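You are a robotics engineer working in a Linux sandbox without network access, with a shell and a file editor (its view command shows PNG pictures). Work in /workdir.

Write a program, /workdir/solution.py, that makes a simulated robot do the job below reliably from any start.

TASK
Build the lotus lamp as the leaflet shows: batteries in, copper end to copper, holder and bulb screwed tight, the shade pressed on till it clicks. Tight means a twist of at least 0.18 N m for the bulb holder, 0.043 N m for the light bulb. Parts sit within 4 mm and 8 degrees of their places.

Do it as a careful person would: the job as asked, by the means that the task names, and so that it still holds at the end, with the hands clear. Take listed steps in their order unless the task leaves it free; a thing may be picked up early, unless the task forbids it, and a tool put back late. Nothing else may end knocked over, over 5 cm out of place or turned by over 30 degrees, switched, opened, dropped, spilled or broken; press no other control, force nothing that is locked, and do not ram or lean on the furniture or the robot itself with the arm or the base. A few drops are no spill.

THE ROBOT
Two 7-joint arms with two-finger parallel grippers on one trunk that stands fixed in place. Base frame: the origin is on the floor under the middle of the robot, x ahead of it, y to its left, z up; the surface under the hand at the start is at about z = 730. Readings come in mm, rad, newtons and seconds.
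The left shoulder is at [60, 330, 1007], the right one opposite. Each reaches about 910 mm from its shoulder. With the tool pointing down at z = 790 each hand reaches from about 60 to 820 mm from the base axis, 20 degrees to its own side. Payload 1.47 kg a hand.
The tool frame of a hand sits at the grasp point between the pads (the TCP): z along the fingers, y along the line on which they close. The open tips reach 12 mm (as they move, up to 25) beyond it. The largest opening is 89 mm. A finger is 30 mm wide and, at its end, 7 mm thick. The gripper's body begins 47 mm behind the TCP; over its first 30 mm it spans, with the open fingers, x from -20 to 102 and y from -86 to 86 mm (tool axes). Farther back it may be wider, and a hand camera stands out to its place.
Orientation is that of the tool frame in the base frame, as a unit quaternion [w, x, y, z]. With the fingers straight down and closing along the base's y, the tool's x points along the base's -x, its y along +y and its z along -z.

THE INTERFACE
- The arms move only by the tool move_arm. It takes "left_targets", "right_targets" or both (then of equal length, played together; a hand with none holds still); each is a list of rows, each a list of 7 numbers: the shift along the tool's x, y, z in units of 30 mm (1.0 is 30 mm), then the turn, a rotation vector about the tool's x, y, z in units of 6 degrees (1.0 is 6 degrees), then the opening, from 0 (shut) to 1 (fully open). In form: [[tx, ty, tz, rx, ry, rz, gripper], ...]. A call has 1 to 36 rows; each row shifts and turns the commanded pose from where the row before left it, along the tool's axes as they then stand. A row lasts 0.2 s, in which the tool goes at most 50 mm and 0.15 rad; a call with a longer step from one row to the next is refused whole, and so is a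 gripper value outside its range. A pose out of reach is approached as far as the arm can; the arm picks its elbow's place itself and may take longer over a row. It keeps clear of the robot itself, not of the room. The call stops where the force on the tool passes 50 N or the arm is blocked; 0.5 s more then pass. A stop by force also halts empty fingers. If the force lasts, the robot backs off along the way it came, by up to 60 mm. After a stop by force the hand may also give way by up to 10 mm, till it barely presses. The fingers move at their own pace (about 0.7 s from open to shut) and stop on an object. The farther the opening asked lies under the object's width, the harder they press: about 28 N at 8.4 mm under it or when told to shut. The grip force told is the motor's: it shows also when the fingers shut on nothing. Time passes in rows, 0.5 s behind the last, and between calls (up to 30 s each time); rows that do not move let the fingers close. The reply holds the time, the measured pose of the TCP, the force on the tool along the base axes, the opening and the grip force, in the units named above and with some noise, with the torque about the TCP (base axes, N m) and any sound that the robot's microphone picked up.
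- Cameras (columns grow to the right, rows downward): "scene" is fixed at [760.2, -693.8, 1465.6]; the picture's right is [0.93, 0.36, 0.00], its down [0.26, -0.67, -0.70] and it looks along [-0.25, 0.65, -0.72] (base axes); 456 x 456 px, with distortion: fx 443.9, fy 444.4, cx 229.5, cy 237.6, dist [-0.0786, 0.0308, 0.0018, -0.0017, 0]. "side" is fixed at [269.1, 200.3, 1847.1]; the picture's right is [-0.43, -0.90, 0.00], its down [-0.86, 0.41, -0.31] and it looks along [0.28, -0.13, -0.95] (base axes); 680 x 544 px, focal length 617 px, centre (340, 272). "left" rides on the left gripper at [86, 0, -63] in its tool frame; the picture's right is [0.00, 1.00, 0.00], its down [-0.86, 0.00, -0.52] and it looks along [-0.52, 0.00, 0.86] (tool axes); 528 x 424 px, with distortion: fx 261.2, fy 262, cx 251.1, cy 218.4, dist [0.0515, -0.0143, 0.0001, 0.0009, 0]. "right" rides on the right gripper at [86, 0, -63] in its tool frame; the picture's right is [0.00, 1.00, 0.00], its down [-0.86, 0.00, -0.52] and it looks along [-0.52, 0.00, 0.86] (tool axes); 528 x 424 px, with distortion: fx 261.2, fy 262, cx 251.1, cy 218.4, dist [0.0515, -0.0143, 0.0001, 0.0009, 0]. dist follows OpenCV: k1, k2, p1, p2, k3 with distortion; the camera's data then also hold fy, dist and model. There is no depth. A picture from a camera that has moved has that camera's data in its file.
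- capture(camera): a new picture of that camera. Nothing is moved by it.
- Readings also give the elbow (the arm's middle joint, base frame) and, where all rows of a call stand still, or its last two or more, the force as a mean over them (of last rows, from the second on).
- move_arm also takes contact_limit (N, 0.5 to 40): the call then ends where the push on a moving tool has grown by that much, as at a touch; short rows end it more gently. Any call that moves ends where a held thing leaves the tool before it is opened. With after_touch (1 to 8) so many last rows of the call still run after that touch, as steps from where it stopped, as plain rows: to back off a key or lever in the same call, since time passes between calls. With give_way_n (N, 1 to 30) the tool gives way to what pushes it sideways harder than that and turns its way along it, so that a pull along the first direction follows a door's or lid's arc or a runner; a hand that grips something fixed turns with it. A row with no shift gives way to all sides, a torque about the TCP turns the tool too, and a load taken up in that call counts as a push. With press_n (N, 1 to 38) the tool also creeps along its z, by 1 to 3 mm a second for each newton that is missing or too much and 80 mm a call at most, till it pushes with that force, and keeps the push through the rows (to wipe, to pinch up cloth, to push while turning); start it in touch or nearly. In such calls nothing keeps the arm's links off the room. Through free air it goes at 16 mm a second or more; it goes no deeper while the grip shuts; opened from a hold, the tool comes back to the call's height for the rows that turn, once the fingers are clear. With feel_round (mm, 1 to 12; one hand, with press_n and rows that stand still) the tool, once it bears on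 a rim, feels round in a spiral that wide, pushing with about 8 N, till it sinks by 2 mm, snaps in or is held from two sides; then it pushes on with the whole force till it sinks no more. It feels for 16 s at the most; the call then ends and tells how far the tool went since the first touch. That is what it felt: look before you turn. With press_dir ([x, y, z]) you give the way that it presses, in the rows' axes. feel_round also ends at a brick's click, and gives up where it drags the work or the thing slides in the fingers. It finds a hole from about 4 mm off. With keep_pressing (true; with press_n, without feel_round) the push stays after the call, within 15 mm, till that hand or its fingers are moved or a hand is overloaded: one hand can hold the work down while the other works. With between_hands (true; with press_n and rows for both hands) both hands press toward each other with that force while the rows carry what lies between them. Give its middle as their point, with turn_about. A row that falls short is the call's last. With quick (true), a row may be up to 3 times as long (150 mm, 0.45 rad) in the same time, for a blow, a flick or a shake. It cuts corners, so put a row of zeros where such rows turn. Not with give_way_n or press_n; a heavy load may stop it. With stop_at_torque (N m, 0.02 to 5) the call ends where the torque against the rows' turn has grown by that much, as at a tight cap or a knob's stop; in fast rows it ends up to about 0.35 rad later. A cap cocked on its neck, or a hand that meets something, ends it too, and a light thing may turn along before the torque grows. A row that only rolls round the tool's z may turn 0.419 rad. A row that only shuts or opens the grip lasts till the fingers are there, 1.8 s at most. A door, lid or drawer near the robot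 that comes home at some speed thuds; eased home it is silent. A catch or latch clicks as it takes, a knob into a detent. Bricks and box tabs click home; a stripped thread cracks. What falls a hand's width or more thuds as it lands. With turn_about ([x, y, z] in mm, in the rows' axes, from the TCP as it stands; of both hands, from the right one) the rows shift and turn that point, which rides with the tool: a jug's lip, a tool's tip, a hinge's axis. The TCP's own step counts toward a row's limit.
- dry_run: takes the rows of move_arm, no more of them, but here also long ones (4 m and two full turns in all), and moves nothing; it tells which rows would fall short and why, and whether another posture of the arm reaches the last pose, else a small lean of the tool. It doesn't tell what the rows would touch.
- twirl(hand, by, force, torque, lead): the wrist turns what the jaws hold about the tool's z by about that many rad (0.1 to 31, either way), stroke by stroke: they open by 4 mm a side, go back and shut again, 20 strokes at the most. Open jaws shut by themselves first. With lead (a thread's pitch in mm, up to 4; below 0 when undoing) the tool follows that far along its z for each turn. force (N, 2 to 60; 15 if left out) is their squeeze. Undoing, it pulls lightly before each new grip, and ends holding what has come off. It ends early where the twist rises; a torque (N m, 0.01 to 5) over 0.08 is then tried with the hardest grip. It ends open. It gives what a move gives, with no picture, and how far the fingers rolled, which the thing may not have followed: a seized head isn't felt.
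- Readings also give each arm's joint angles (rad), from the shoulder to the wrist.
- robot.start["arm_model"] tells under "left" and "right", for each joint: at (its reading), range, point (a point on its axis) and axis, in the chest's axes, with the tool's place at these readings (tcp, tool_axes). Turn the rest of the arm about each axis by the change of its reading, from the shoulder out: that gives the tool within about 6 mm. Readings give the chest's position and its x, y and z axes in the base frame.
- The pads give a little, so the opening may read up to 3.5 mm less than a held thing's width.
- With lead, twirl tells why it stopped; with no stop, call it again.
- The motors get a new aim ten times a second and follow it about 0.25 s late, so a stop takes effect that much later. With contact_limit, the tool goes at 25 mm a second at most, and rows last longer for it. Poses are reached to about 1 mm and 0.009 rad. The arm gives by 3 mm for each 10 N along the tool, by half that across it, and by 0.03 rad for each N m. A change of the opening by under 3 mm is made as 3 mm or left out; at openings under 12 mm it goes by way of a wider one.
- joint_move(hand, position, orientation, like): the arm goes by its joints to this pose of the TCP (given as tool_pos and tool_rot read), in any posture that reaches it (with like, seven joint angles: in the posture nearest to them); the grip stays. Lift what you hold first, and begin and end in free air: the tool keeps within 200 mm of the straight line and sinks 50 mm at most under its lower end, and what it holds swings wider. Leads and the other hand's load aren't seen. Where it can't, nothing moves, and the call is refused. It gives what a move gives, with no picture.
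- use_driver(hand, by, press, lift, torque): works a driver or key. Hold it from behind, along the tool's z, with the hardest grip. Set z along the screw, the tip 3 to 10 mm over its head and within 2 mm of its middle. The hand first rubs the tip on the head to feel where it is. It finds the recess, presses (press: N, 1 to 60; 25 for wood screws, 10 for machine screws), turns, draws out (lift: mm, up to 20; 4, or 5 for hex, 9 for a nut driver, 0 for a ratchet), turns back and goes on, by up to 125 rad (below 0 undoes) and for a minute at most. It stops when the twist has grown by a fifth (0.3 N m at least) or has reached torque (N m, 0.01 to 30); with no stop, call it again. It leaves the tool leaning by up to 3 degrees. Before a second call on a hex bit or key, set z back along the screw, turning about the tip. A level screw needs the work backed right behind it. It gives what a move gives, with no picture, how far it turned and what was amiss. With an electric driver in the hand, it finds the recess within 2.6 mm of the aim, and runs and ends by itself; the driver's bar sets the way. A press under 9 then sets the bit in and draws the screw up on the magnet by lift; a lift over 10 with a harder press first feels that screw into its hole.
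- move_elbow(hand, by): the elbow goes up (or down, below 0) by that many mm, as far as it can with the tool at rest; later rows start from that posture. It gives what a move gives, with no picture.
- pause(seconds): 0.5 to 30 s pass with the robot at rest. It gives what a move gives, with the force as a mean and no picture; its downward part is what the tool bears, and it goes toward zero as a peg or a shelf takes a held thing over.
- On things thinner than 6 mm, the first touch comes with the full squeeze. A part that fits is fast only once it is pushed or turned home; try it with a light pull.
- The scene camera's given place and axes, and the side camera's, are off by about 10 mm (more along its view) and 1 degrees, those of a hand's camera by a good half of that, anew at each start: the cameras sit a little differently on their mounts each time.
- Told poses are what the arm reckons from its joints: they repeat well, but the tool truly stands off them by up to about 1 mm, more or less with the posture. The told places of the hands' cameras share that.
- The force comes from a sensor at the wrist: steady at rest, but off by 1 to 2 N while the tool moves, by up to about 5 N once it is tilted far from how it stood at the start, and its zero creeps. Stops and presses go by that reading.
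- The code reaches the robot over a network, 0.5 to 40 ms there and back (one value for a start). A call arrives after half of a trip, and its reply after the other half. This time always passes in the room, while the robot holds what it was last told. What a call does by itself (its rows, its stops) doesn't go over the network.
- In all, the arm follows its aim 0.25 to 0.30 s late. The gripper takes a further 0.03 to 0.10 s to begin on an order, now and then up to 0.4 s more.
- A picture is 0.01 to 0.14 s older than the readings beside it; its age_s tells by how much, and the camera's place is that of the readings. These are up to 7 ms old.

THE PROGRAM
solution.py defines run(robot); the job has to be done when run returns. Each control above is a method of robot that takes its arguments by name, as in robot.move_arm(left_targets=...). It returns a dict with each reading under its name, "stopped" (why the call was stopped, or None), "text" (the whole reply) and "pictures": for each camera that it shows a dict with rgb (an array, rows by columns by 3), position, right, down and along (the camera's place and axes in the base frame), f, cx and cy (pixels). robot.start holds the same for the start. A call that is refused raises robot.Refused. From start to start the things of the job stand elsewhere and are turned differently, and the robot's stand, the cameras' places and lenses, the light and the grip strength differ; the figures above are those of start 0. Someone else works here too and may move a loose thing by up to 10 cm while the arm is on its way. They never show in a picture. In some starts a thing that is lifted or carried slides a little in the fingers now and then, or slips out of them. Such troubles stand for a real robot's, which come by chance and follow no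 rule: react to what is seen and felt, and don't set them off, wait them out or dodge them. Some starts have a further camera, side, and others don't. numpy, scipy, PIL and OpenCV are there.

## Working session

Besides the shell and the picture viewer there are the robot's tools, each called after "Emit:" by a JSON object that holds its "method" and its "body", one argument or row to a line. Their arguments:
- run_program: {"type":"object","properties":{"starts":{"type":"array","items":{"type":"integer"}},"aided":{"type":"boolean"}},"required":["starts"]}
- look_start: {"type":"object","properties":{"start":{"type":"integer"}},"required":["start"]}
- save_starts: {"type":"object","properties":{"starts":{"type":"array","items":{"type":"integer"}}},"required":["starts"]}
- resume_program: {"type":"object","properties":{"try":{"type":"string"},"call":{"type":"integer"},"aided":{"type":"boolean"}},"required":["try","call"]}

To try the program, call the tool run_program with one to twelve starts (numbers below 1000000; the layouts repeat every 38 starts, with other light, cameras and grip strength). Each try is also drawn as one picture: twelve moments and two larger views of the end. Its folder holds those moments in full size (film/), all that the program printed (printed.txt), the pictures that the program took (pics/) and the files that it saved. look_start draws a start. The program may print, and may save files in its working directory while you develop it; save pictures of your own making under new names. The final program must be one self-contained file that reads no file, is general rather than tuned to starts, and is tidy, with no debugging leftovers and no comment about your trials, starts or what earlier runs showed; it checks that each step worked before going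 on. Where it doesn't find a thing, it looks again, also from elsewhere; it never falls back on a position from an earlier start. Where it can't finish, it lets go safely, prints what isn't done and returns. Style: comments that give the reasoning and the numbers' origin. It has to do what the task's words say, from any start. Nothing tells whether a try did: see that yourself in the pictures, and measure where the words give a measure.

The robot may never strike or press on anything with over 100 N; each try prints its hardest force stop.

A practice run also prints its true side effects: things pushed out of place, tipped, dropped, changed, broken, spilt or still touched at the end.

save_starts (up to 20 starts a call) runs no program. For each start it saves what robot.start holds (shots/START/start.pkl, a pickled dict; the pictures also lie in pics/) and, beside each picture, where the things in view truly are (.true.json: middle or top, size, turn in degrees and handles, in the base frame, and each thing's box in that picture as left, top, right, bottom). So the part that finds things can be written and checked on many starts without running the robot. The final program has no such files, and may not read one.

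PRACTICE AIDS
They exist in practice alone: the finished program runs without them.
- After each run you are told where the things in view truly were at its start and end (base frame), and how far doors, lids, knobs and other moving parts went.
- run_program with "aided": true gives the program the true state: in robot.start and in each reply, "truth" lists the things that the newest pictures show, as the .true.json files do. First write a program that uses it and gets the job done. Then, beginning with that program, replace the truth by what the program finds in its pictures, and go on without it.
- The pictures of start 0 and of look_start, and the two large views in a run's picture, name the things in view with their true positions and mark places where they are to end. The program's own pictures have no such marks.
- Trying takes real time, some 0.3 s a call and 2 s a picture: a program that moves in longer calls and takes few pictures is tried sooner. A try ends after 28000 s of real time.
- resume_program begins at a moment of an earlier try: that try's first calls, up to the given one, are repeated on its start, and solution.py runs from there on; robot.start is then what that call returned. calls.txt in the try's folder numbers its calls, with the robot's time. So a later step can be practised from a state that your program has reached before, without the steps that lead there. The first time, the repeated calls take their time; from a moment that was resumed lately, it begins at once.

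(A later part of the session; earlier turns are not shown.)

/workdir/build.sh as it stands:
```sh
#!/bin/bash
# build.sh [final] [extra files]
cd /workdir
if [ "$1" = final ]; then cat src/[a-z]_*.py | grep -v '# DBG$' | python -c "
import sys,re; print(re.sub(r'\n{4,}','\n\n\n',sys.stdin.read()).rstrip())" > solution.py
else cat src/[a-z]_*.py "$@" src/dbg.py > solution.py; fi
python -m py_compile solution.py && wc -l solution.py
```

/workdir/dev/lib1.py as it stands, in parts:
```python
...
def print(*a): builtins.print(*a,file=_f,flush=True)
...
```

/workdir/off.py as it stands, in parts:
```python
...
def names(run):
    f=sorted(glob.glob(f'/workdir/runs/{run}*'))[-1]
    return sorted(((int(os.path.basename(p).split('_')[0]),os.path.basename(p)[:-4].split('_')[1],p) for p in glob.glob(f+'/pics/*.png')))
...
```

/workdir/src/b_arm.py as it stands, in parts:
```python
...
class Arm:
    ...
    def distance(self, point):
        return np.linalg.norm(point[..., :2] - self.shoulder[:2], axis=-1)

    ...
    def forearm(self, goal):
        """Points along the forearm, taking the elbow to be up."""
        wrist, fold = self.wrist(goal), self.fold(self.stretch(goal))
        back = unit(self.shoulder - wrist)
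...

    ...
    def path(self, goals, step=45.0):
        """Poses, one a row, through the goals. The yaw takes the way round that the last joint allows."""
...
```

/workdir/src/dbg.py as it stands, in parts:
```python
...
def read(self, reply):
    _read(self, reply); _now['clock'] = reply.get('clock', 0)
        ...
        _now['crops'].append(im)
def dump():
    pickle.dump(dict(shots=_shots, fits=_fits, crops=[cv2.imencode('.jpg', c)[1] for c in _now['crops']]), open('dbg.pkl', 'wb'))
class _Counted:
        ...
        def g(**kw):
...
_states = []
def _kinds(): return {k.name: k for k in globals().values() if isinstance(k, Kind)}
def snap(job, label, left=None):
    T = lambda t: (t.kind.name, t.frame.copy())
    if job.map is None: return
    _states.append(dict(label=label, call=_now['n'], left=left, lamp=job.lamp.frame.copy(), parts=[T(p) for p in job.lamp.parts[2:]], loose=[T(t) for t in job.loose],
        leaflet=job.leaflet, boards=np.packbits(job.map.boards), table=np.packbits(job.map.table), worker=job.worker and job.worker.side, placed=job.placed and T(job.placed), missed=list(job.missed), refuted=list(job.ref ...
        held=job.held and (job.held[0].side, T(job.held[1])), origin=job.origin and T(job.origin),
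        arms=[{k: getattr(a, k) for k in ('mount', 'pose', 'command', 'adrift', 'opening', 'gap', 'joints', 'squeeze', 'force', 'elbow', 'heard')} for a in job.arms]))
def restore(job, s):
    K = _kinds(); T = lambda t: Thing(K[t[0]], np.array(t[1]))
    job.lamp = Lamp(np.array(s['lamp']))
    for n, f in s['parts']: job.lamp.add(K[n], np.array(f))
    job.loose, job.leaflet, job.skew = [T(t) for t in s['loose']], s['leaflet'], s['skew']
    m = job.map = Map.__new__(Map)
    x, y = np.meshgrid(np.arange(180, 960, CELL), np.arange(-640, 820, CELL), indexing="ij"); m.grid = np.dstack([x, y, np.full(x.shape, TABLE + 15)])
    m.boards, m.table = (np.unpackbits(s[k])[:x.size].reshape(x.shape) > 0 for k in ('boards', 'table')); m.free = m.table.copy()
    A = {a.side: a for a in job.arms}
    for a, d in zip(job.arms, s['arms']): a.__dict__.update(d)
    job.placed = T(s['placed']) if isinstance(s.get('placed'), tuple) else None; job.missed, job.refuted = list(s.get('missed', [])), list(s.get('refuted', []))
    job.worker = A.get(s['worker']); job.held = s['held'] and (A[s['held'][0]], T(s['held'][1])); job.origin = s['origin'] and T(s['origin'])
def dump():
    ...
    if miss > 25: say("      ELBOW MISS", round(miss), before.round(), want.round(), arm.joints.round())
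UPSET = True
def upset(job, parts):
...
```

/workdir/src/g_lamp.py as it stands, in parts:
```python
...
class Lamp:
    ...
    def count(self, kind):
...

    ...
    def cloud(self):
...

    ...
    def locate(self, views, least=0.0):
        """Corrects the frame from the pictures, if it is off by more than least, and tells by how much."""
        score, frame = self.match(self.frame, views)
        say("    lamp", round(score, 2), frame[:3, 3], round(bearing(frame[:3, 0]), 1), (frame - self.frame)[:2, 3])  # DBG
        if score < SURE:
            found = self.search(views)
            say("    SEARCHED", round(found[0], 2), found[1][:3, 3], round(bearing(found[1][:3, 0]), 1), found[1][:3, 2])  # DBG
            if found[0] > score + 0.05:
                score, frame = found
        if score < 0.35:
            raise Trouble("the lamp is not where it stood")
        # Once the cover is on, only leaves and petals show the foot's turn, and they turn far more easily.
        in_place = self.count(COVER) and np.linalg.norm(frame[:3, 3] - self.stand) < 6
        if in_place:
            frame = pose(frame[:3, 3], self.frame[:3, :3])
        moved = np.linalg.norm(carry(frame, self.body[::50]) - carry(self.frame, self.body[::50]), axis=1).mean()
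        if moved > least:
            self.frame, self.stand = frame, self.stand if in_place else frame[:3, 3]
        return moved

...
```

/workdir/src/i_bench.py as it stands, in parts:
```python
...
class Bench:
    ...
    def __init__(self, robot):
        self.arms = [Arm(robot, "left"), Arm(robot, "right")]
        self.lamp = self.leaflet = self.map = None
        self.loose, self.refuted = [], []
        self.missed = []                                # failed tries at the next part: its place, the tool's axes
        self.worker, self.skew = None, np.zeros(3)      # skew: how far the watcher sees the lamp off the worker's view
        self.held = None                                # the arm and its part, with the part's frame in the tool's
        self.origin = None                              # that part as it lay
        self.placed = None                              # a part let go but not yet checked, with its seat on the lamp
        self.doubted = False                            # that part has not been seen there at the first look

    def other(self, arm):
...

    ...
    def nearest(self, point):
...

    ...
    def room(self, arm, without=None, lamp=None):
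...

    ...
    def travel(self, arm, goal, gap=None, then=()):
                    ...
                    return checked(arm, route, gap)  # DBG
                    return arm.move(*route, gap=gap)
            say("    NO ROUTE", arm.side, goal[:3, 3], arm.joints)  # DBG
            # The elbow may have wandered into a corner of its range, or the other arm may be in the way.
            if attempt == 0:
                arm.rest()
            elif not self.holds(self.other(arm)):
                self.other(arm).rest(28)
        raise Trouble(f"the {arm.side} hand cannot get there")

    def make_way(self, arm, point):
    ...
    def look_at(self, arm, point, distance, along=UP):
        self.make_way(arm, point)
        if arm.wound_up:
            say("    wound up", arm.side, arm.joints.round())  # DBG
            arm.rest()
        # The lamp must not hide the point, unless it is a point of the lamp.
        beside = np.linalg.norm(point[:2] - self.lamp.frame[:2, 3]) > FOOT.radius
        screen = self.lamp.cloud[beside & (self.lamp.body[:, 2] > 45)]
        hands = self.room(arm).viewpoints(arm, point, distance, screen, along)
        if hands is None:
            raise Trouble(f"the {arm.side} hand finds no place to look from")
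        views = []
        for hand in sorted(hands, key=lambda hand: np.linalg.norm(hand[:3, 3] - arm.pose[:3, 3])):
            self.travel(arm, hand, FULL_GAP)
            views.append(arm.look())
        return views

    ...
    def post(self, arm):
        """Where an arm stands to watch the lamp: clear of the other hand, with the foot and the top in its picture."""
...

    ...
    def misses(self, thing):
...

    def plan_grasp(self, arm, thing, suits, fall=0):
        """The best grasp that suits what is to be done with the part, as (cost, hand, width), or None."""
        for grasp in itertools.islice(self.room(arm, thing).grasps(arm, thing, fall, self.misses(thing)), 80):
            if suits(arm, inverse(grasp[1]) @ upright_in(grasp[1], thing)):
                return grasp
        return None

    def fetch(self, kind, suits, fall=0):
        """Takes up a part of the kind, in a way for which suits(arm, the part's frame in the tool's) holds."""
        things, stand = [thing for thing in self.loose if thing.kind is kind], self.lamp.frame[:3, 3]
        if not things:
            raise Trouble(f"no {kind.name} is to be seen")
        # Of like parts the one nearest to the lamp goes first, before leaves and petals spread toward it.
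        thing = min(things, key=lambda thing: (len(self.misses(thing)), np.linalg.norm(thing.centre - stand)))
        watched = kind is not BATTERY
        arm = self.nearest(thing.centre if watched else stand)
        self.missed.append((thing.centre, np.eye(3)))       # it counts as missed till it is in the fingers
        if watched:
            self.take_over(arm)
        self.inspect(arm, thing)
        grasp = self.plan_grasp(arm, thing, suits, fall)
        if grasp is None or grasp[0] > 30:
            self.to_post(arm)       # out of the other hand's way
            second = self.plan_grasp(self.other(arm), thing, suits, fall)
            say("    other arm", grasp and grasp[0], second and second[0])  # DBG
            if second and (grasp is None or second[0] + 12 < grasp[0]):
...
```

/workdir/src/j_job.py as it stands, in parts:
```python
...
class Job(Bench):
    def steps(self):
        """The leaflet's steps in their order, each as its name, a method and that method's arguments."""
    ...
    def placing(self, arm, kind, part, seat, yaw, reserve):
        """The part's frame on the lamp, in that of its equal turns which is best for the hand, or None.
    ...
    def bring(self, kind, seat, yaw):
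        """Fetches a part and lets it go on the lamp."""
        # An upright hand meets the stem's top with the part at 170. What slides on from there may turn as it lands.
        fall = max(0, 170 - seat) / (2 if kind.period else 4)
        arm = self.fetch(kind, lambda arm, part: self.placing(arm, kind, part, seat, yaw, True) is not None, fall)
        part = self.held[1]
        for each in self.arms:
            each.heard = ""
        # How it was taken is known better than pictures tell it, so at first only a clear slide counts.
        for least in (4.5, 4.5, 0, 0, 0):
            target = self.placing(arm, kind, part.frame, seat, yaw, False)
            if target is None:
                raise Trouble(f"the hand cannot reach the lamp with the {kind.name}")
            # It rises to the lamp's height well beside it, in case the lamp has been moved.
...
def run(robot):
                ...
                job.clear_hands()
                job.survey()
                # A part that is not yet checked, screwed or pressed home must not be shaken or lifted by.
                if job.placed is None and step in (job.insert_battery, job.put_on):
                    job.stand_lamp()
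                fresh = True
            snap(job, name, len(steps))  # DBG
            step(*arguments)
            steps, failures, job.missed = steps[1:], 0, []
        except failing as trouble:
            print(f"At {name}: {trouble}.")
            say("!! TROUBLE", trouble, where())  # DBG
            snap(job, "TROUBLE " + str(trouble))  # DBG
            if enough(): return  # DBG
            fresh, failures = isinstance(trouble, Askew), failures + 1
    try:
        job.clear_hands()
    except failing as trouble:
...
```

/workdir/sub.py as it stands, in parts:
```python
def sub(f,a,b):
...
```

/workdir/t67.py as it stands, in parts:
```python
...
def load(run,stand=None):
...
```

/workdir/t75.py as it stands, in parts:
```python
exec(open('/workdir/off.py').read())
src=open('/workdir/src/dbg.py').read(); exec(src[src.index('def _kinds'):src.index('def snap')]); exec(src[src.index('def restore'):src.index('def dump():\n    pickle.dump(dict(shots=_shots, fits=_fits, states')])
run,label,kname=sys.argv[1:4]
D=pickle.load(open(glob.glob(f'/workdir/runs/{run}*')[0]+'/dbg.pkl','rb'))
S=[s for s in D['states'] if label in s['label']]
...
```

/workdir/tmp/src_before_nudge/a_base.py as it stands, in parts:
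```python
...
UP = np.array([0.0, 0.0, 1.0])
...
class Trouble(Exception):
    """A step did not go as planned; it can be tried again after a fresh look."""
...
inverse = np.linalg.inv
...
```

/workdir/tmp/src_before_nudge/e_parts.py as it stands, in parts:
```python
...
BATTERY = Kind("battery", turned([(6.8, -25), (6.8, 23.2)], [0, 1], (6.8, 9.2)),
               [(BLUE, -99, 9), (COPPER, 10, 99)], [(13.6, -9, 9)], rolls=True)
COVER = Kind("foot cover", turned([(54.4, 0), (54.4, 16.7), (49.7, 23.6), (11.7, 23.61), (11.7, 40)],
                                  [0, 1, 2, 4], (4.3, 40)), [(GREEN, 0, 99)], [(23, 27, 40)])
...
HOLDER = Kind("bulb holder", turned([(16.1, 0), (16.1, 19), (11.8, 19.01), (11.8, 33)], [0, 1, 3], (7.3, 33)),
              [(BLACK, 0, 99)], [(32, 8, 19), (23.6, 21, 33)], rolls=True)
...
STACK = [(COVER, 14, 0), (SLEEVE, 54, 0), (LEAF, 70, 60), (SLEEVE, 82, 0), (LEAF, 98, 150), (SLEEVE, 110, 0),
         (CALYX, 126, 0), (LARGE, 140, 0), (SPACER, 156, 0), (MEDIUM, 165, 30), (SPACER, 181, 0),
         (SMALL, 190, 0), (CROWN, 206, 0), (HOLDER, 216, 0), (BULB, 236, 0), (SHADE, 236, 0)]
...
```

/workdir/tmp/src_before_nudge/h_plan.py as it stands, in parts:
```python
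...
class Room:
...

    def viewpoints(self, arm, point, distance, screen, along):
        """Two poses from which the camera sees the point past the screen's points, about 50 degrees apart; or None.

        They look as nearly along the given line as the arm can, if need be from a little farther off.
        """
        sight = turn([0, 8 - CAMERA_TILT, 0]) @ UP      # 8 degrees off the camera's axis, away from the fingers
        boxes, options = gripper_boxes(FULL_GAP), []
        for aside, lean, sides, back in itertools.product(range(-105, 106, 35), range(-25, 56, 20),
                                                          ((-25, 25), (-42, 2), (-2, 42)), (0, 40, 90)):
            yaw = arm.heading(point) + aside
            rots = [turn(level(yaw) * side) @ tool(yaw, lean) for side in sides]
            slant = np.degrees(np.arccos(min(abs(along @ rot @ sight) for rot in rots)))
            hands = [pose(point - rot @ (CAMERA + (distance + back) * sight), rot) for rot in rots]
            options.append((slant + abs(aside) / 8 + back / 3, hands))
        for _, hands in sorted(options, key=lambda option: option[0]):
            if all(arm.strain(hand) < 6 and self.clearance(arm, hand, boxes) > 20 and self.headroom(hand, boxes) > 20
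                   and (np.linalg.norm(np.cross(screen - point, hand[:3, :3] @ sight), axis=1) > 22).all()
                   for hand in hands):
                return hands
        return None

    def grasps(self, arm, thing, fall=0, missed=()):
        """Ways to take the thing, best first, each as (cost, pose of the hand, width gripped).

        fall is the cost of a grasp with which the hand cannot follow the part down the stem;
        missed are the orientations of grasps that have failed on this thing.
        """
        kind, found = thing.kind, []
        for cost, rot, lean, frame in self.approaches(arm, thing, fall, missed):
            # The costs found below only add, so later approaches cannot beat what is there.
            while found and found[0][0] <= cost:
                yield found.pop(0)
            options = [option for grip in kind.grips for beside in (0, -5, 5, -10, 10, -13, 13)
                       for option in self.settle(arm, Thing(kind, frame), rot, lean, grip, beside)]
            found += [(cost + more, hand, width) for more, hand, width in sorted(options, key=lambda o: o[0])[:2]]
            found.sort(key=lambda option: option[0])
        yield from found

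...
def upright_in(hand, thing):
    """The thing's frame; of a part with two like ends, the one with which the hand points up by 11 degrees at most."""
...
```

```bash
cd /workdir && sed -n 55,98p src/e_parts.py; grep -h -A12 "the light bulb at" runs/06[3-6]*/log.txt | grep -E "grasp|cost" | cut -c1-170 | head -60
```

```text
STEM_TOP = 228.0
FOOT_PROFILE = [(59.7, 0), (59.7, 12.5), (58.9, 14)]
CRADLE = 25.0           # a battery lies this far beside the stem, along the foot's x, with its axis 21 high
FOOT = Kind("lamp foot", turned(FOOT_PROFILE, [0, 2], fold=2, blocks=[
    [(25.8, CRADLE - 10.2, 14), (29.8, CRADLE + 10.2, 26.5)],       # contact plate
    [(15.5, CRADLE + 7.5, 14), (25.8, CRADLE + 10.2, 22)],          # the fins beside it
    [(15.5, CRADLE - 10.2, 14), (25.8, CRADLE - 7.5, 22)]]), [(MOSS, 0, 99)])
STEM = Kind("stem", turned([(4, 14), (4, STEM_TOP)], [1]), grips=[(8, 207, 226), (8, 218, 227)])
BATTERY = Kind("battery", turned([(6.8, -25), (6.8, 23.2)], [0, 1], (6.8, 9.2)),
               [(BLUE, -99, 9), (COPPER, 10, 99)], [(13.6, -9, 9)], rolls=True)
COVER = Kind("foot cover", turned([(54.4, 0), (54.4, 16.7), (49.7, 23.6), (11.7, 23.61), (11.7, 40)],
                                  [0, 1, 2, 4], (4.3, 40)), [(GREEN, 0, 99)], [(23, 27, 40)])
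SLEEVE = Kind("stem sleeve", hub(8.8, 16), [(DULL_GREEN, 0, 99)], [(17.6, 2, 16)], rolls=True)
LEAF = Kind("leaf pair", hub(11, 12, [(14, 10.5, 7.4), (22, 16.9, 10.7), (32, 20.6, 13.5), (42, 20.8, 14.7),
                                      (54, 17.1, 14.5), (66, 9.6, 12.7), (76.3, 0, 9.7)], 2),
            [(LEAF_GREEN, 0, 99)], [(22, 3, 12)])
CALYX = Kind("calyx", hub(13.2, 14, [(15, 7.7, 3.8), (20, 10, 4.6), (26, 9.8, 5.6), (32, 6.7, 6.1), (39.5, 0, 7)], 5),
             [(LEAF_GREEN, 0, 99)], [(26, 7, 14)])
LARGE = Kind("large petal tier", hub(11.2, 16, [(43.4, 26.1, 16), (56.2, 22, 20.5), (69, 13.2, 25.6),
                                                (81.7, 0, 31.4)], 6), [(PINK, 0, 99)], [(22, 9, 16)])
MEDIUM = Kind("medium petal tier", hub(11.2, 16, [(37.1, 21.8, 19.4), (45.7, 19.6, 24.5), (54.4, 12, 31.9),
                                                  (63, 0, 41.3)], 6), [(PALE_PINK, 0, 99)], [(22, 9.5, 16)])
SMALL = Kind("small petal tier", hub(11.2, 16, [(33.3, 18.3, 23.4), (37.8, 16.2, 27), (42.4, 10.5, 34.3),
                                                (46.9, 0, 45.5)], 6), [(WHITE, 16, 16)], [(22, 10.5, 16)])
SPACER = Kind("spacer", hub(9.2, 9), [(WHITE, 0, 99)], [(18, 1.5, 9)], rolls=True)
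CROWN = Kind("stamen crown", hub(12.2, 10), [(YELLOW, 10, 10)], [(42.6, 2, 10)],
             cloud=np.vstack([hub(12.2, 10).surface(), circle(21.3, 3, 3), circle(21.3, 8, 3)]))    # with its stamens
HOLDER = Kind("bulb holder", turned([(16.1, 0), (16.1, 19), (11.8, 19.01), (11.8, 33)], [0, 1, 3], (7.3, 33)),
              [(BLACK, 0, 99)], [(32, 8, 19), (23.6, 21, 33)], rolls=True)
BULB = Kind("light bulb", turned([(5, 0), (6.3, 2.1), (6.3, 14), (7.6, 14.01), (11.1, 22), (11.3, 35.7), (7.7, 43.4)],
                                 [0, 3, 6]), [(WHITE, 17, 99)], [(22.2, 21, 37)], rolls=True)
SHADE = Kind("shade", turned([(15.7, 0), (17, 8), (20.5, 18), (22, 30), (19.7, 42), (14.5, 52), (6, 60), (3, 63)],
                             [0], (12, 0)), [(AMBER, 0, 99)], [(44, 23, 37)], rolls=True)
STAND = Kind("wooden ring", turned([(13, 0), (13, 10)], [0, 1], (8, 10)), [(SHADED_WOOD, 10, 10)])

# The leaflet's order after the batteries: kind, height of its underside above the table
# (the hubs' heights summed up) and the turn of its petals from the foot's y, across the batteries.
STACK = [(COVER, 14, 0), (SLEEVE, 54, 0), (LEAF, 70, 60), (SLEEVE, 82, 0), (LEAF, 98, 150), (SLEEVE, 110, 0),
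         (CALYX, 126, 0), (LARGE, 140, 0), (SPACER, 156, 0), (MEDIUM, 165, 30), (SPACER, 181, 0),
         (SMALL, 190, 0), (CROWN, 206, 0), (HOLDER, 216, 0), (BULB, 236, 0), (SHADE, 236, 0)]
# These stand higher by so much till they are screwed or pressed home.
PROUD = {HOLDER: 4.5, BULB: 6.0, SHADE: 1.2}


    cost 9.6
    grasp right [ 752.46 -143.02  766.96] [ 0.21  0.16 -0.96] -62 in part [13.7  16.33 28.5 ] [-0.64 -0.77 -0.  ]
    cost 16.3
    grasp right [ 454.51 -215.9   768.95] [ 0.23  0.14 -0.96] -93 in part [-5.69  9.86 29.5 ] [ 0.5  -0.87 -0.  ]
    cost 23.5
    grasp right [ 524.67 -143.53  763.19] [-0.06  0.02 -1.  ] 144 in part [14.1  -2.49 28.5 ] [-0.98  0.17 -0.  ]
    cost 9.2
    grasp right [ 364.08 -136.15  765.23] [ 0.06 -0.09 -0.99] 90 in part [ 5.69 -9.86 29.5 ] [-0.5   0.87 -0.  ]
    cost 7.8
    grasp right [ 477.03 -352.37  761.65] [ 0.04  0.03 -1.  ] 54 in part [-13.61  -7.86  28.5 ] [ 0.87  0.5  -0.  ]
    cost 7.4
    grasp right [ 424.75 -374.    768.74] [-0.16  0.01 -0.99] -5 in part [-11.38   0.    29.5 ] [ 1.  0. -0.]
    cost 24.2
    grasp right [ 378.86 -357.17  767.25] [ 0.1   0.33 -0.94] -8 in part [-21.58   3.81  28.5 ] [ 0.98 -0.17 -0.  ]
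    cost 8.9
    grasp right [ 395.48 -535.36  763.36] [ 0.09  0.14 -0.99] -62 in part [-1.98 11.21 29.5 ] [ 0.17 -0.98 -0.  ]
    cost 26.6
    grasp right [ 419.05 -214.3   767.39] [-0.33 -0.07 -0.94] 92 in part [  7.5 -20.6  28.5] [-0.34  0.94 -0.  ]
    cost 29.2
    grasp right [ 409.73 -109.35  766.46] [-0.25 -0.14 -0.96] 98 in part [ 17.6  -10.16  41.5 ] [-0.87  0.5  -0.  ]
    cost 9.4
    grasp left [ 476.97 -120.97  769.26] [ 0.03  0.16 -0.99] -84 in part [ 8.72  7.32 29.5 ] [-0.77 -0.64 -0.  ]
    cost 8.1
    grasp right [ 461.37 -144.02  765.44] [ 0.03 -0.17 -0.98] -29 in part [-18.43   3.25  28.5 ] [ 0.98 -0.17 -0.  ]
    cost 8.5
    grasp right [ 381.41 -268.5   763.29] [-0.14  0.09 -0.99] -47 in part [-9.86  5.69 29.5 ] [ 0.87 -0.5  -0.  ]
    cost 16.3
    grasp right [ 488.46 -318.61  762.54] [-0.06  0.02 -1.  ] -132 in part [ 8.26 14.3  28.5 ] [-0.5  -0.87 -0.  ]
    cost 10.8
    grasp right [ 402.82 -371.68  769.7 ] [ 0.   -0.13 -0.99] 98 in part [  0.   -11.38  29.5 ] [ 0.  1. -0.]
```

```bash
cd /workdir && sed -n 322,400p runs/066_start282/log.txt | cut -c1-220
```

```text
    down to 220.4 beside [-0.16  0.13]
    SEAT bulb holder 0.74 [ 0.11 -0.18  0.62] [-0.74  0.76 -0.  ]
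    skew [-0.04 -3.   -2.79]
== tightening the bulb holder at 1016 s, call 688, real 1687
    lamp 0.61 [461.19  41.25 729.99] 51.5 [0.07 0.02]
    twirl [461.1  42.  979.8] fingers rolled: 16.197 | strokes: 7
    twirl [460.8  41.6 977.5] fingers rolled: 9.285 | strokes: 6 | stopped: the twist at the wrist rose to the torque asked for
    SEAT bulb holder 0.71 [-0.02 -0.2   0.08] [-0.34  0.97 -0.01]
== the light bulb at 236 mm at 1135 s, call 697, real 2146
    inspect 0.86 [ 373.65 -345.97  747.04] [ 0.97 -0.22  0.03] [ 0.26  0.5  -0.6 ]
    other arm None None
!! TROUBLE there is no way to grip the light bulb ['put_on:1883', 'bring:1890', 'fetch:1536']
== the light bulb at 236 mm at 1155 s, call 705, real 2180
      stage left [-125.   24.  135.  115.    3.   78.  101.] [-102.   13.  105.  101.    2.   79.   79.] [ 536.  314. 1093.]
      stage left [-100.   14.  104.  101.    1.   79.   80.] [-78.  -8.  74. 101.   1.  81.  57.] [ 531.  351. 1081.]
    lamp 0.7 [461.14  41.36 729.98] 51.2 [0.03 0.13]
   shade [ 397.81 -526.65  755.59] [0.16 0.94 0.31] (0.73, 0.9)
   light bulb [ 374.22 -346.08  748.94] [ 0.98 -0.22  0.01] (0.74, 0.85)
   wooden ring [ 400.01 -321.67  742.55] [0.02 0.01 1.  ] (0.38, 0.75)
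  stand [461.14  41.36 729.98] 52 -> [461.14  41.36 730.  ] 52
    lamp 0.74 [461.13  40.99 729.98] 51.4 [-0.01 -0.38]
    skew [-0.13 -2.1  -1.9 ]
    inspect 0.85 [ 373.44 -345.99  746.64] [ 0.97 -0.23  0.03] [-0.78  0.09 -2.3 ]
    other arm None None
!! TROUBLE there is no way to grip the light bulb ['put_on:1883', 'bring:1890', 'fetch:1536']
== the light bulb at 236 mm at 1245 s, call 764, real 2292
    lamp 0.72 [461.02  41.39 729.97] 51.3 [-0.11  0.4 ]
   shade [ 397.3  -527.53  754.54] [0.16 0.94 0.31] (0.74, 0.91)
   light bulb [ 373.88 -346.35  748.06] [ 0.98 -0.22  0.02] (0.75, 0.87)
   wooden ring [ 400.34 -321.95  742.66] [-0.02  0.05  1.  ] (0.36, 0.76)
  stand [461.02  41.39 729.97] 52 -> [461.02  41.39 730.  ] 52
    lamp 0.74 [461.09  40.92 729.97] 51.5 [ 0.07 -0.47]
    skew [-0.21 -1.84 -1.94]
    inspect 0.85 [ 373.29 -346.22  746.51] [ 0.97 -0.23  0.02] [-0.59  0.14 -1.55]
    other arm None None
!! TROUBLE there is no way to grip the light bulb ['put_on:1883', 'bring:1890', 'fetch:1536']
== the light bulb at 236 mm at 1333 s, call 821, real 2396
    lamp 0.71 [461.09  41.42 729.97] 51.3 [0.  0.5]
   shade [ 397.18 -527.43  754.77] [0.13 0.94 0.31] (0.74, 0.91)
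   light bulb [ 373.77 -346.23  748.08] [ 0.97 -0.22  0.01] (0.75, 0.87)
   wooden ring [ 400.01 -322.45  742.25] [0.01 0.08 1.  ] (0.38, 0.77)
  stand [461.09  41.42 729.97] 52 -> [461.09  41.42 730.  ] 52
    lamp 0.72 [461.18  40.86 729.96] 51.5 [ 0.08 -0.56]
    skew [-0.11 -2.31 -1.81]
    inspect 0.84 [ 373.45 -346.15  746.46] [ 0.97 -0.23  0.02] [-0.33  0.08 -1.62]
    other arm None 77.61554948330205
    lamp 0.72 [461.22  41.05 729.96] 51.5 [0.04 0.19]
    skew [ 0.01  0.98 -0.5 ]
    inspect 0.83 [ 373.58 -346.6   746.86] [ 0.98 -0.21  0.05] [ 0.13 -0.45  0.4 ]
    cost 70.0
    grasp left [ 380.82 -340.3   768.12] [-0.03 -0.35 -0.94] 52 in part [-14.35  17.1   28.5 ] [ 0.64 -0.77 -0.  ]
    last look 0.82 [-0.11 -0.09  0.14]
    touched 10.7
    then 10.0 [-0.1 -0.4  0.5]
!! TROUBLE the fingers met something beside the light bulb ['put_on:1883', 'bring:1890', 'fetch:1538', 'grip:1570']
== the light bulb at 236 mm at 1453 s, call 900, real 2507
    lamp 0.71 [461.01  41.5  729.95] 51.4 [-0.21  0.45]
   shade [ 398.33 -533.39  758.04] [0.22 0.74 0.64] (0.74, 0.74)
   light bulb [ 374.89 -348.61  748.4 ] [ 0.98 -0.22  0.  ] (0.74, 0.88)
   wooden ring [ 400.22 -324.08  742.32] [ 0.06 -0.06  1.  ] (0.37, 0.74)
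  stand [461.01  41.5  729.95] 52 -> [461.01  41.5  730.  ] 52
    lamp 0.74 [461.13  40.91 729.95] 51.5 [ 0.12 -0.59]
    skew [-0.14 -1.99 -1.76]
    inspect 0.84 [ 374.4  -348.47  746.49] [ 0.97 -0.22  0.02] [-0.49  0.14 -1.92]
    cost 24.2
    grasp right [ 378.86 -357.17  767.25] [ 0.1   0.33 -0.94] -8 in part [-21.58   3.81  28.5 ] [ 0.98 -0.17 -0.  ]
    last look 0.86 [-0.11  0.15  0.19]
    gap 22.1 27.6 [-0.1  0.4  0.3]
    lamp 0.67 [461.03  41.13 729.95] 51.5 [-0.09  0.22]
    in hand 0.69 [1.57 0.02 0.67] [-0.17  0.91  0.07] 22.1
    going to 237 True 241.2 [0.  0.2 0.8]
    lamp 0.66 [461.08  41.07 729.95] 51.5 [-0.05  0.15]
    down to 241.2 beside [-0.08  0.79]
    SEAT light bulb 0.68 [ 0.08  0.2  -0.42] [ 0.76 -0.82  0.04]
    skew [-0.12 -2.14 -1.96]
== tightening the light bulb at 1559 s, call 978, real 2648
    lamp 0.63 [461.05  40.83 729.95] 51.4 [-0.08 -0.08]
    twirl [ 461.5   41.6 1014.6] fingers rolled: 9.634 | strokes: 5
    twirl [ 461.3   41.4 1013.3] fingers rolled: 2.496 | strokes: 4 | stopped: the twist at the wrist rose to the torque asked for
```

```bash
cd /workdir && grep -n "the shade at" runs/066_start283/log.txt | head -3; awk '/the shade at/{n++} n>=1 && n<=2' runs/066_start283/log.txt | cut -c1-260 | head -70; python t74.py "066*283" "TROUBLE the left" "shade" 1 2>&1 | cut -c1-220 | head -50
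```

```text
392:== the shade at 236 mm at 1271 s, call 737, real 2485
413:== the shade at 236 mm at 1306 s, call 771, real 2530
440:== the shade at 236 mm at 1411 s, call 852, real 2661
== the shade at 236 mm at 1271 s, call 737, real 2485
    inspect 0.86 [ 316.58 -339.27  751.84] [-0.97 -0.16 -0.18] [-0.05  0.23 -0.72]
    other arm 50.9607654215471 12.613619152806502
    lamp 0.61 [429.93  91.34 729.99] -128.9 [0.64 0.41]
    skew [ 1.26 -1.66 -0.91]
      dry: 7 left hand would fall short: row 6, 7 (row 6: the arm would meet the other arm; short by 11.0 mm and 0.122 rad; no clear posture reaches the last pose from here; it does with the tool turned by [-0.07, 0.244, -0.07] rad about the base axes)
      dry: 8 left hand would fall short: row 7, 8 (row 7: the arm would meet the other arm; short by 12.0 mm and 0.122 rad; no clear posture reaches the last pose from here; it does with the tool turned by [-0.07, 0.244, -0.07] rad about the base axes)
      dry: 8 left hand would fall short: row 6, 7 (row 6: the arm would meet the other arm; short by 12.0 mm and 0.122 rad; no clear posture reaches the last pose from here; it does with the tool turned by [-0.07, 0.244, -0.07] rad about the base axes)
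      dry: 9 left hand would fall short: row 7, 8 (row 7: the arm would meet the other arm; short by 11.0 mm and 0.122 rad; no clear posture reaches the last pose from here; it does with the tool turned by [-0.07, 0.244, -0.07] rad about the base axes)
    NO ROUTE left [ 265.47 -313.6   834.47] [-86.8  -55.58 126.11  81.42  77.18  71.62 -44.  ]
      dry: 21 left hand would fall short: row 18, 19, 20, 21 (row 18: the arm would meet the other arm; short by 11.0 mm and 0.017 rad; no clear posture reaches the last pose from here; it does with the tool turned by [-0.07, 0.244, -0.07] rad about the base a
      dry: 22 left hand would fall short: row 19, 20, 21, 22 (row 19: the arm would meet the other arm; short by 11.0 mm and 0.017 rad; no clear posture reaches the last pose from here; it does with the tool turned by [-0.07, 0.244, -0.07] rad about the base a
      dry: 20 left hand would fall short: row 18, 19, 20 (row 18: the arm would meet the other arm; short by 36.0 mm and 0.07 rad; no clear posture reaches the last pose from here; it does with the tool turned by [-0.07, 0.244, -0.07] rad about the base axes)
      dry: 21 left hand would fall short: row 19, 20, 21 (row 19: the arm would meet the other arm; short by 36.0 mm and 0.07 rad; no clear posture reaches the last pose from here; it does with the tool turned by [-0.07, 0.244, -0.07] rad about the base axes)
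    NO ROUTE left [ 265.47 -313.6   834.47] [-21.89 -25.9   -0.11 121.93   0.    84.11  -0.17]
      dry: 21 left hand would fall short: row 18, 19, 20, 21 (row 18: the arm would meet the other arm; short by 11.0 mm and 0.017 rad; no clear posture reaches the last pose from here; it does with the tool turned by [-0.07, 0.244, -0.07] rad about the base a
      dry: 22 left hand would fall short: row 19, 20, 21, 22 (row 19: the arm would meet the other arm; short by 11.0 mm and 0.017 rad; no clear posture reaches the last pose from here; it does with the tool turned by [-0.07, 0.244, -0.07] rad about the base a
      dry: 20 left hand would fall short: row 18, 19, 20 (row 18: the arm would meet the other arm; short by 36.0 mm and 0.07 rad; no clear posture reaches the last pose from here; it does with the tool turned by [-0.07, 0.244, -0.07] rad about the base axes)
      dry: 21 left hand would fall short: row 19, 20, 21 (row 19: the arm would meet the other arm; short by 36.0 mm and 0.07 rad; no clear posture reaches the last pose from here; it does with the tool turned by [-0.07, 0.244, -0.07] rad about the base axes)
    NO ROUTE left [ 265.47 -313.6   834.47] [-21.89 -25.9   -0.11 121.93   0.    84.11  -0.17]
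!! TROUBLE the left hand cannot get there ['put_on:1883', 'bring:1890', 'fetch:1533', 'inspect:1488', 'look_at:1440', 'travel:1416']
== the shade at 236 mm at 1306 s, call 771, real 2530
    lamp 0.63 [429.54  90.46 729.98] -129.4 [-0.39 -0.87]
   shade [ 324.38 -338.48  754.76] [0.96 0.15 0.24] (0.6, 0.86)
   wooden ring [ 388.66 -225.68  741.62] [-0.02 -0.05  1.  ] (0.33, 0.72)
  stand [429.54  90.46 729.98] -129 -> [429.54  90.46 730.  ] -129
    lamp 0.73 [429.24  89.36 729.98] -129.3 [-0.31 -1.1 ]
    skew [-1.56  1.43 -2.68]
    inspect 0.79 [ 316.24 -339.28  751.53] [-0.98 -0.16 -0.15] [-8.15 -0.8  -3.24]
    other arm 51.555765914937965 12.354767474303657
    lamp 0.66 [429.9   90.94 729.98] -128.9 [0.67 1.58]
    skew [ 1.23 -1.09 -0.59]
      dry: 7 left hand would fall short: row 7 (row 7: the arm would meet the other arm; short by 11.0 mm and 0.122 rad; no clear posture reaches the last pose from here; it does with the tool turned by [-0.07, 0.244, -0.07] rad about the base axes)
      dry: 8 left hand would fall short: row 8 (row 8: the arm would meet the other arm; short by 12.0 mm and 0.122 rad; no clear posture reaches the last pose from here; it does with the tool turned by [-0.07, 0.244, -0.07] rad about the base axes)
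      dry: 8 left hand would fall short: row 7, 8 (row 7: the arm would meet the other arm; short by 9.0 mm and 0.105 rad; no clear posture reaches the last pose from here; it does with the tool turned by [-0.07, 0.244, -0.07] rad about the base axes)
      dry: 9 left hand would fall short: row 8, 9 (row 8: the arm would meet the other arm; short by 9.0 mm and 0.105 rad; no clear posture reaches the last pose from here; it does with the tool turned by [-0.07, 0.244, -0.07] rad about the base axes)
    NO ROUTE left [ 265.14 -313.58  834.16] [ 17.07  61.88  60.62  85.03 -31.63  46.7    7.91]
      dry: 21 left hand would fall short: row 18, 19, 20, 21 (row 18: the arm would meet the other arm; short by 11.0 mm and 0.017 rad; no clear posture reaches the last pose from here; it does with the tool turned by [-0.07, 0.244, -0.052] rad about the base 
      dry: 22 left hand would fall short: row 19, 20, 21, 22 (row 19: the arm would meet the other arm; short by 11.0 mm and 0.017 rad; no clear posture reaches the last pose from here; it does with the tool turned by [-0.07, 0.244, -0.052] rad about the base 
      dry: 20 left hand would fall short: row 18, 19, 20 (row 18: the arm would meet the other arm; short by 36.0 mm and 0.07 rad; no clear posture reaches the last pose from here; it does with the tool turned by [-0.07, 0.244, -0.052] rad about the base axes)
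      dry: 21 left hand would fall short: row 19, 20, 21 (row 19: the arm would meet the other arm; short by 36.0 mm and 0.07 rad; no clear posture reaches the last pose from here; it does with the tool turned by [-0.07, 0.244, -0.052] rad about the base axes)
    NO ROUTE left [ 265.14 -313.58  834.16] [-23.38 -26.01   1.09 121.98   0.57  83.82  -0.52]
      dry: 21 left hand would fall short: row 18, 19, 20, 21 (row 18: the arm would meet the other arm; short by 11.0 mm and 0.017 rad; no clear posture reaches the last pose from here; it does with the tool turned by [-0.07, 0.244, -0.052] rad about the base 
      dry: 22 left hand would fall short: row 19, 20, 21, 22 (row 19: the arm would meet the other arm; short by 11.0 mm and 0.017 rad; no clear posture reaches the last pose from here; it does with the tool turned by [-0.07, 0.244, -0.052] rad about the base 
      dry: 20 left hand would fall short: row 18, 19, 20 (row 18: the arm would meet the other arm; short by 36.0 mm and 0.07 rad; no clear posture reaches the last pose from here; it does with the tool turned by [-0.07, 0.244, -0.052] rad about the base axes)
      dry: 21 left hand would fall short: row 19, 20, 21 (row 19: the arm would meet the other arm; short by 36.0 mm and 0.07 rad; no clear posture reaches the last pose from here; it does with the tool turned by [-0.07, 0.244, -0.052] rad about the base axes)
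    NO ROUTE left [ 265.14 -313.58  834.16] [-23.38 -26.01   1.09 121.98   0.57  83.82  -0.52]
!! TROUBLE the left hand cannot get there ['put_on:1883', 'bring:1890', 'fetch:1533', 'inspect:1488', 'look_at:1440', 'travel:1416']
[('shade', array([ 316.24, -339.28,  751.53])), ('wooden ring', array([ 388.66, -225.68,  741.62]))] [429.9   90.94 729.98]
[-0.98 -0.16 -0.15] ground 730.0 730.0287104027586
right 25 [(39, 120), (43, 105), (44, 120), (46, 105), (48, 120), (48, 105), (48, 90), (48, 90), (50, 90), (50, 105), (52, 120), (56, 105)]
0 51.6 [ 317.06 -348.48  767.85] [-0.2   0.45 -0.87] roll -161 stretch 263 strain 31.1 axis in tool [ 0.97 -0.    0.26] True True
1 52.6 [ 312.2  -349.72  767.88] [-0.2   0.45 -0.87] roll -160 stretch 259 strain 30.7 axis in tool [ 0.97 -0.    0.26] True True
2 53.6 [ 322.96 -348.36  770.2 ] [-0.44  0.36 -0.82] roll -157 stretch 323 strain 26.7 axis in tool [ 0.87 -0.    0.5 ] False False
3 54.2 [ 317.81 -349.66  770.22] [-0.44  0.36 -0.82] roll -156 stretch 319 strain 26.3 axis in tool [ 0.87 -0.    0.5 ] False False
4 56.9 [ 321.61 -345.1   770.96] [-0.17  0.3  -0.94] roll -163 stretch 243 strain 38.0 axis in tool [0.97 0.   0.26] True True
5 56.9 [ 315.61 -344.21  764.87] [-0.17  0.3  -0.94] roll -164 stretch 237 strain 39.5 axis in tool [0.97 0.   0.26] True True
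6 57.1 [ 320.17 -344.08  767.25] [-0.41  0.23 -0.88] roll -161 stretch 301 strain 31.8 axis in tool [0.87 0.   0.5 ] False False
7 58.2 [ 314.98 -345.23  767.33] [-0.41  0.23 -0.88] roll -161 stretch 296 strain 31.4 axis in tool [0.87 0.   0.5 ] False False
8 61.3 [ 312.25 -350.21  768.77] [ 0.05  0.51 -0.86] roll -164 stretch 207 strain 45.5 axis in tool [ 1. -0. -0.] True True
9 64.5 [ 320.99 -355.03  771.82] [-0.48  0.48 -0.74] roll -152 stretch 346 strain 20.8 axis in tool [ 0.87 -0.    0.5 ] False False
10 68.7 [ 323.01 -340.03  763.4 ] [-0.38  0.08 -0.92] roll -165 stretch 289 strain 45.0 axis in tool [ 0.87 -0.    0.5 ] False False
11 69.2 [ 319.74 -340.57  762.99] [-0.14  0.14 -0.98] roll -167 stretch 222 strain 53.9 axis in tool [0.97 0.   0.26] True True
12 69.6 [ 316.77 -344.69  766.9 ] [ 0.09  0.35 -0.93] roll -166 stretch 181 strain 58.1 axis in tool [ 1.  0. -0.] True True
13 70.0 [ 330.15 -339.45  767.88] [-0.38  0.08 -0.92] roll -166 stretch 297 strain 45.8 axis in tool [ 0.87 -0.    0.5 ] False False
14 70.4 [ 314.87 -341.57  763.52] [-0.14  0.14 -0.98] roll -166 stretch 217 strain 53.4 axis in tool [0.97 0.   0.26] True True
count 15
left 117 [(12, 90), (13, 90), (15, 90), (18, 75), (19, 105), (19, 105), (19, 75), (20, 105), (21, 90), (22, 75), (22, -40), (23, -40)]
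0 12.4 [ 316.19 -337.2   762.9 ] [ 0.18 -0.15 -0.97] roll -103 stretch 590 strain 1.9 axis in tool [ 1. -0. -0.] True True
1 13.6 [ 315.22 -334.08  765.89] [ 0.2  -0.32 -0.93] roll -103 stretch 551 strain 2.0 axis in tool [ 1. -0. -0.] True True
2 13.6 [ 321.07 -336.42  763.65] [ 0.18 -0.15 -0.97] roll -103 stretch 591 strain 2.0 axis in tool [ 1. -0. -0.] True True
3 14.8 [ 310.18 -334.61  765.88] [ 0.2  -0.32 -0.93] roll -103 stretch 550 strain 2.0 axis in tool [ 1. -0. -0.] True True
4 15.5 [ 313.96 -329.29  769.03] [ 0.21 -0.48 -0.85] roll -104 stretch 517 strain 2.8 axis in tool [ 1. -0. -0.] True True
5 16.8 [ 318.88 -328.6   769.62] [ 0.21 -0.48 -0.85] roll -105 stretch 518 strain 2.8 axis in tool [ 1. -0. -0.] True True
6 18.6 [ 312.54 -337.51  763.87] [ 0.42 -0.11 -0.9 ] roll -101 stretch 584 strain 1.6 axis in tool [ 0.97  0.   -0.26] True True
7 19.2 [ 309.9  -333.89  767.9 ] [ 0.44 -0.27 -0.86] roll -100 stretch 545 strain 1.5 axis in tool [ 0.97 -0.   -0.26] True True
8 19.8 [ 317.87 -336.77  764.06] [ 0.42 -0.11 -0.9 ] roll -101 stretch 585 strain 1.7 axis in tool [ 0.97  0.   -0.26] True True
9 20.2 [ 314.19 -337.36  763.49] [-0.08 -0.19 -0.98] roll -104 stretch 603 strain 3.1 axis in tool [ 0.97 -0.    0.26] True True
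10 20.4 [ 315.33 -333.31  767.95] [ 0.44 -0.27 -0.86] roll -101 stretch 546 strain 1.6 axis in tool [ 0.97 -0.   -0.26] True True
11 21.2 [ 309.25 -337.92  764.02] [-0.08 -0.19 -0.98] roll -103 stretch 602 strain 2.6 axis in tool [ 0.97 -0.    0.26] True True
12 24.3 [ 318.26 -328.02  770.7 ] [ 0.45 -0.42 -0.78] roll -101 stretch 514 strain 3.4 axis in tool [ 0.97 -0.   -0.26] True True
13 25.0 [ 321.56 -327.79  770.7 ] [ 0.45 -0.42 -0.78] roll -101 stretch 515 strain 3.4 axis in tool [ 0.97 -0.   -0.26] True True
14 26.0 [ 313.66 -339.61  762.25] [ 0.4   0.06 -0.92] roll -102 stretch 625 strain 9.4 axis in tool [ 0.97 -0.   -0.26] True True
count 15
```

```bash
cd /workdir && cp -r src tmp/src_before_barred && cat > p67.py <<'EOF'
import sys; sys.path.insert(0,'/workdir')
from sub import sub
B='src/i_bench.py'; J='src/j_job.py'; H='src/h_plan.py'; G='src/g_lamp.py'
sub(B, """        self.worker, self.skew = None, np.zeros(3)      # skew""", """        self.barred = {arm: [] for arm in self.arms}    # places that an arm has not got to in the present step
        self.worker, self.skew = None, np.zeros(3)      # skew""")
sub(B, """        raise Trouble(f"the {arm.side} hand cannot get there")
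""", """        self.barred[arm].append(goal[:3, 3])
        raise Trouble(f"the {arm.side} hand cannot get there")
""")
sub(B, """        hands = self.room(arm).viewpoints(arm, point, distance, screen, along)
        if hands is None:
""", """        hands = self.room(arm).viewpoints(arm, point, distance, screen, along, self.barred[arm])
        if hands is None:
            self.barred[arm].append(point)
""")
sub(B, """        for grasp in itertools.islice(self.room(arm, thing).grasps(arm, thing, fall, self.misses(thing)), 80):
            if suits(arm, inverse(grasp[1]) @ upright_in(grasp[1], thing)):
                return grasp
""", """        grasps = self.room(arm, thing).grasps(arm, thing, fall, self.misses(thing))
        for cost, hand, width in itertools.islice(grasps, 160):
            if suits(arm, inverse(hand) @ upright_in(hand, thing)):
                return cost + 20 * len(self.barred[arm]), hand, width
""")
sub(B, """        watched = kind is not BATTERY
        arm = self.nearest(thing.centre if watched else stand)
""", """        watched = kind is not BATTERY
        place = thing.centre if watched else stand
        arm = min(self.arms, key=lambda arm: arm.distance(place) + 150 * len(self.barred[arm]))
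""")
sub(H, """    def viewpoints(self, arm, point, distance, screen, along):""", """    def viewpoints(self, arm, point, distance, screen, along, barred):""")
sub(H, """        They look as nearly along the given line as the arm can, if need be from a little farther off.
""", """        They look as nearly along the given line as the arm can, if need be from a little farther off,
        and keep away from the barred places.
""")
sub(H, """            options.append((slant + abs(aside) / 8 + back / 3, hands))
""", """            close = sum(np.linalg.norm(hand[:3, 3] - place) < 70 for hand in hands for place in barred)
            options.append((slant + abs(aside) / 8 + back / 3 + 50 * close, hands))
""")
sub(H, """sorted(options, key=lambda o: o[0])[:2]]""", """sorted(options, key=lambda o: o[0])[:4]]""")
sub(J, """        arm = self.fetch(kind, lambda arm, part: self.placing(arm, kind, part, seat, yaw, True) is not None, fall)
""", """        reserve = len(self.missed) < 4      # a part that is hard to get is taken in any way that serves
        arm = self.fetch(kind, lambda arm, part: self.placing(arm, kind, part, seat, yaw, reserve) is not None, fall)
""")
sub(J, """            steps, failures, job.missed = steps[1:], 0, []
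""", """            steps, failures = steps[1:], 0
            job.missed, job.barred = [], {arm: [] for arm in job.arms}
""")
sub(G, """        # Once the cover is on, only leaves and petals show the foot's turn, and they turn far more easily.
        in_place = self.count(COVER) and np.linalg.norm(frame[:3, 3] - self.stand) < 6
""", """        # Once the cover is on, only leaves and petals show the foot's turn, and till the holder clamps them
        # they turn far more easily than it does.
        in_place = self.count(COVER) > self.count(HOLDER) and np.linalg.norm(frame[:3, 3] - self.stand) < 6
""")
sub('src/dbg.py', "UPSET = True", "UPSET = False")
EOF
python p67.py && ./build.sh && cat > t76.py <<'EOF'
exec(open('/workdir/off.py').read())
import time
src=open('/workdir/src/dbg.py').read(); exec(src[src.index('def _kinds'):src.index('def snap')]); exec(src[src.index('def restore'):src.index('def dump():\n    pickle.dump(dict(shots=_shots, fits=_fits, states')])
run,label,kname=sys.argv[1:4]
D=pickle.load(open(glob.glob(f'/workdir/runs/{run}*')[0]+'/dbg.pkl','rb'))
S=[s for s in D['states'] if label in s['label']]
for s in S[:int(sys.argv[4])]:
  job=Job(R); restore(job,s); job.missed=[]
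  kind=_kinds()[kname]; seat,yaw=[(a,b) for k,a,b in STACK if k is kind][0]
  thing=[t for t in job.loose if t.kind is kind][0]
  for arm in job.arms[::-1]:
    o=job.other(arm); o.pose=job.post(o); o.elbow=o.forearm(o.pose)[-1]
    t0=time.time(); g=job.plan_grasp(arm,thing,lambda arm,part: job.placing(arm,kind,part,seat,yaw,True) is not None)
    print(arm.side, g and (round(g[0],1), g[1][:3,3], g[1][:3,2], (inverse(thing.frame)@g[1])[:3,3]), round(time.time()-t0,1))
    bar=[]
    for k in range(3):
        h=job.room(arm).viewpoints(arm,thing.centre,165+kind.radius/2,job.lamp.cloud[job.lamp.body[:,2]>45],UP,bar)
        print('    view', h and [x[:3,3].round() for x in h])
        if h: bar.append(min((x[:3,3] for x in h), key=lambda p:p[0]))
EOF
python t76.py "066*282" "TROUBLE there" "light bulb" 3; python t76.py "066*283" "TROUBLE the left" "shade" 1
```

```text
2285 solution.py
right (np.float64(26.2), array([ 378.08, -354.64,  767.82]), array([ 0.1 ,  0.33, -0.94]), array([-21.58,   3.81,  28.5 ])) 1.5
    view [array([ 365., -305.,  834.]), array([ 361., -386.,  834.])]
    view [array([ 422., -288.,  807.]), array([ 369., -271.,  807.])]
    view [array([ 347., -271.,  906.]), array([ 339., -418.,  906.])]
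left (np.float64(70.7), array([ 374.17, -346.04,  768.42]), array([ 0.28, -0.07, -0.96]), array([-18.5 ,  10.68,  22.78])) 1.6
    view [array([ 370., -271.,  807.]), array([ 319., -294.,  807.])]
    view [array([ 383., -255.,  840.]), array([ 339., -331.,  872.])]
    view [array([ 341., -263.,  901.]), array([ 243., -309.,  861.])]
right (np.float64(27.4), array([ 377.88, -354.63,  767.43]), array([ 0.1 ,  0.32, -0.94]), array([-21.58,   3.81,  28.5 ])) 1.3
    view [array([ 364., -305.,  833.]), array([ 360., -386.,  833.])]
    view [array([ 421., -288.,  806.]), array([ 368., -271.,  806.])]
    view [array([ 347., -271.,  905.]), array([ 339., -418.,  905.])]
left (np.float64(77.8), array([ 380.6 , -351.57,  769.07]), array([ 0.54,  0.03, -0.84]), array([-21.18,   7.71,  30.5 ])) 1.5
    view [array([ 369., -271.,  806.]), array([ 319., -294.,  806.])]
    view [array([ 383., -255.,  840.]), array([ 339., -331.,  872.])]
    view [array([ 341., -263.,  901.]), array([ 243., -309.,  861.])]
right (np.float64(30.7), array([ 372.97, -353.7 ,  767.19]), array([ 0.09,  0.32, -0.94]), array([-21.58,   3.81,  23.5 ])) 1.5
    view [array([ 364., -305.,  833.]), array([ 360., -386.,  833.])]
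    view [array([ 421., -288.,  806.]), array([ 368., -271.,  806.])]
    view [array([ 347., -271.,  905.]), array([ 339., -418.,  905.])]
left (np.float64(76.7), array([ 373.94, -346.23,  767.89]), array([ 0.27, -0.07, -0.96]), array([-18.5 ,  10.68,  22.78])) 1.5
    view [array([ 369., -271.,  806.]), array([ 319., -295.,  806.])]
    view [array([ 383., -255.,  840.]), array([ 339., -331.,  872.])]
    view [array([ 341., -264.,  900.]), array([ 243., -309.,  861.])]
right (np.float64(51.0), array([ 316.64, -347.35,  767.  ]), array([-0.18,  0.43, -0.89]), array([-14.83,   8.56,  30.09])) 0.3
    view [array([ 310., -297.,  843.]), array([ 307., -381.,  843.])]
    view [array([ 383., -285.,  805.]), array([ 335., -271.,  823.])]
    view [array([ 323., -330.,  887.]), array([ 374., -410.,  852.])]
left (np.float64(12.6), array([ 316.18, -336.89,  763.14]), array([ 0.21, -0.18, -0.96]), array([-11.21,  -1.98,  29.5 ])) 0.3
    view [array([ 275., -275.,  816.]), array([ 241., -325.,  816.])]
    view [array([ 280., -233.,  896.]), array([ 205., -345.,  896.])]
    view [array([ 204., -258.,  871.]), array([ 157., -328.,  840.])]
```

```bash
cd /workdir && ./build.sh final && python unused.py; awk 'length > 120 {print FNR": "length}' solution.py; grep -nE "say\(|draw\(|DBG|snap\(" solution.py | head; python -c "import ast;ast.parse(open('/workdir/solution.py').read())" && cp solution.py tmp/final_067.py; python -m pyflakes solution.py 2>&1 | head
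```

```text
2126 solution.py
unused globals {'run'}
unused attrs set()
python3.13: No module named pyflakes
```

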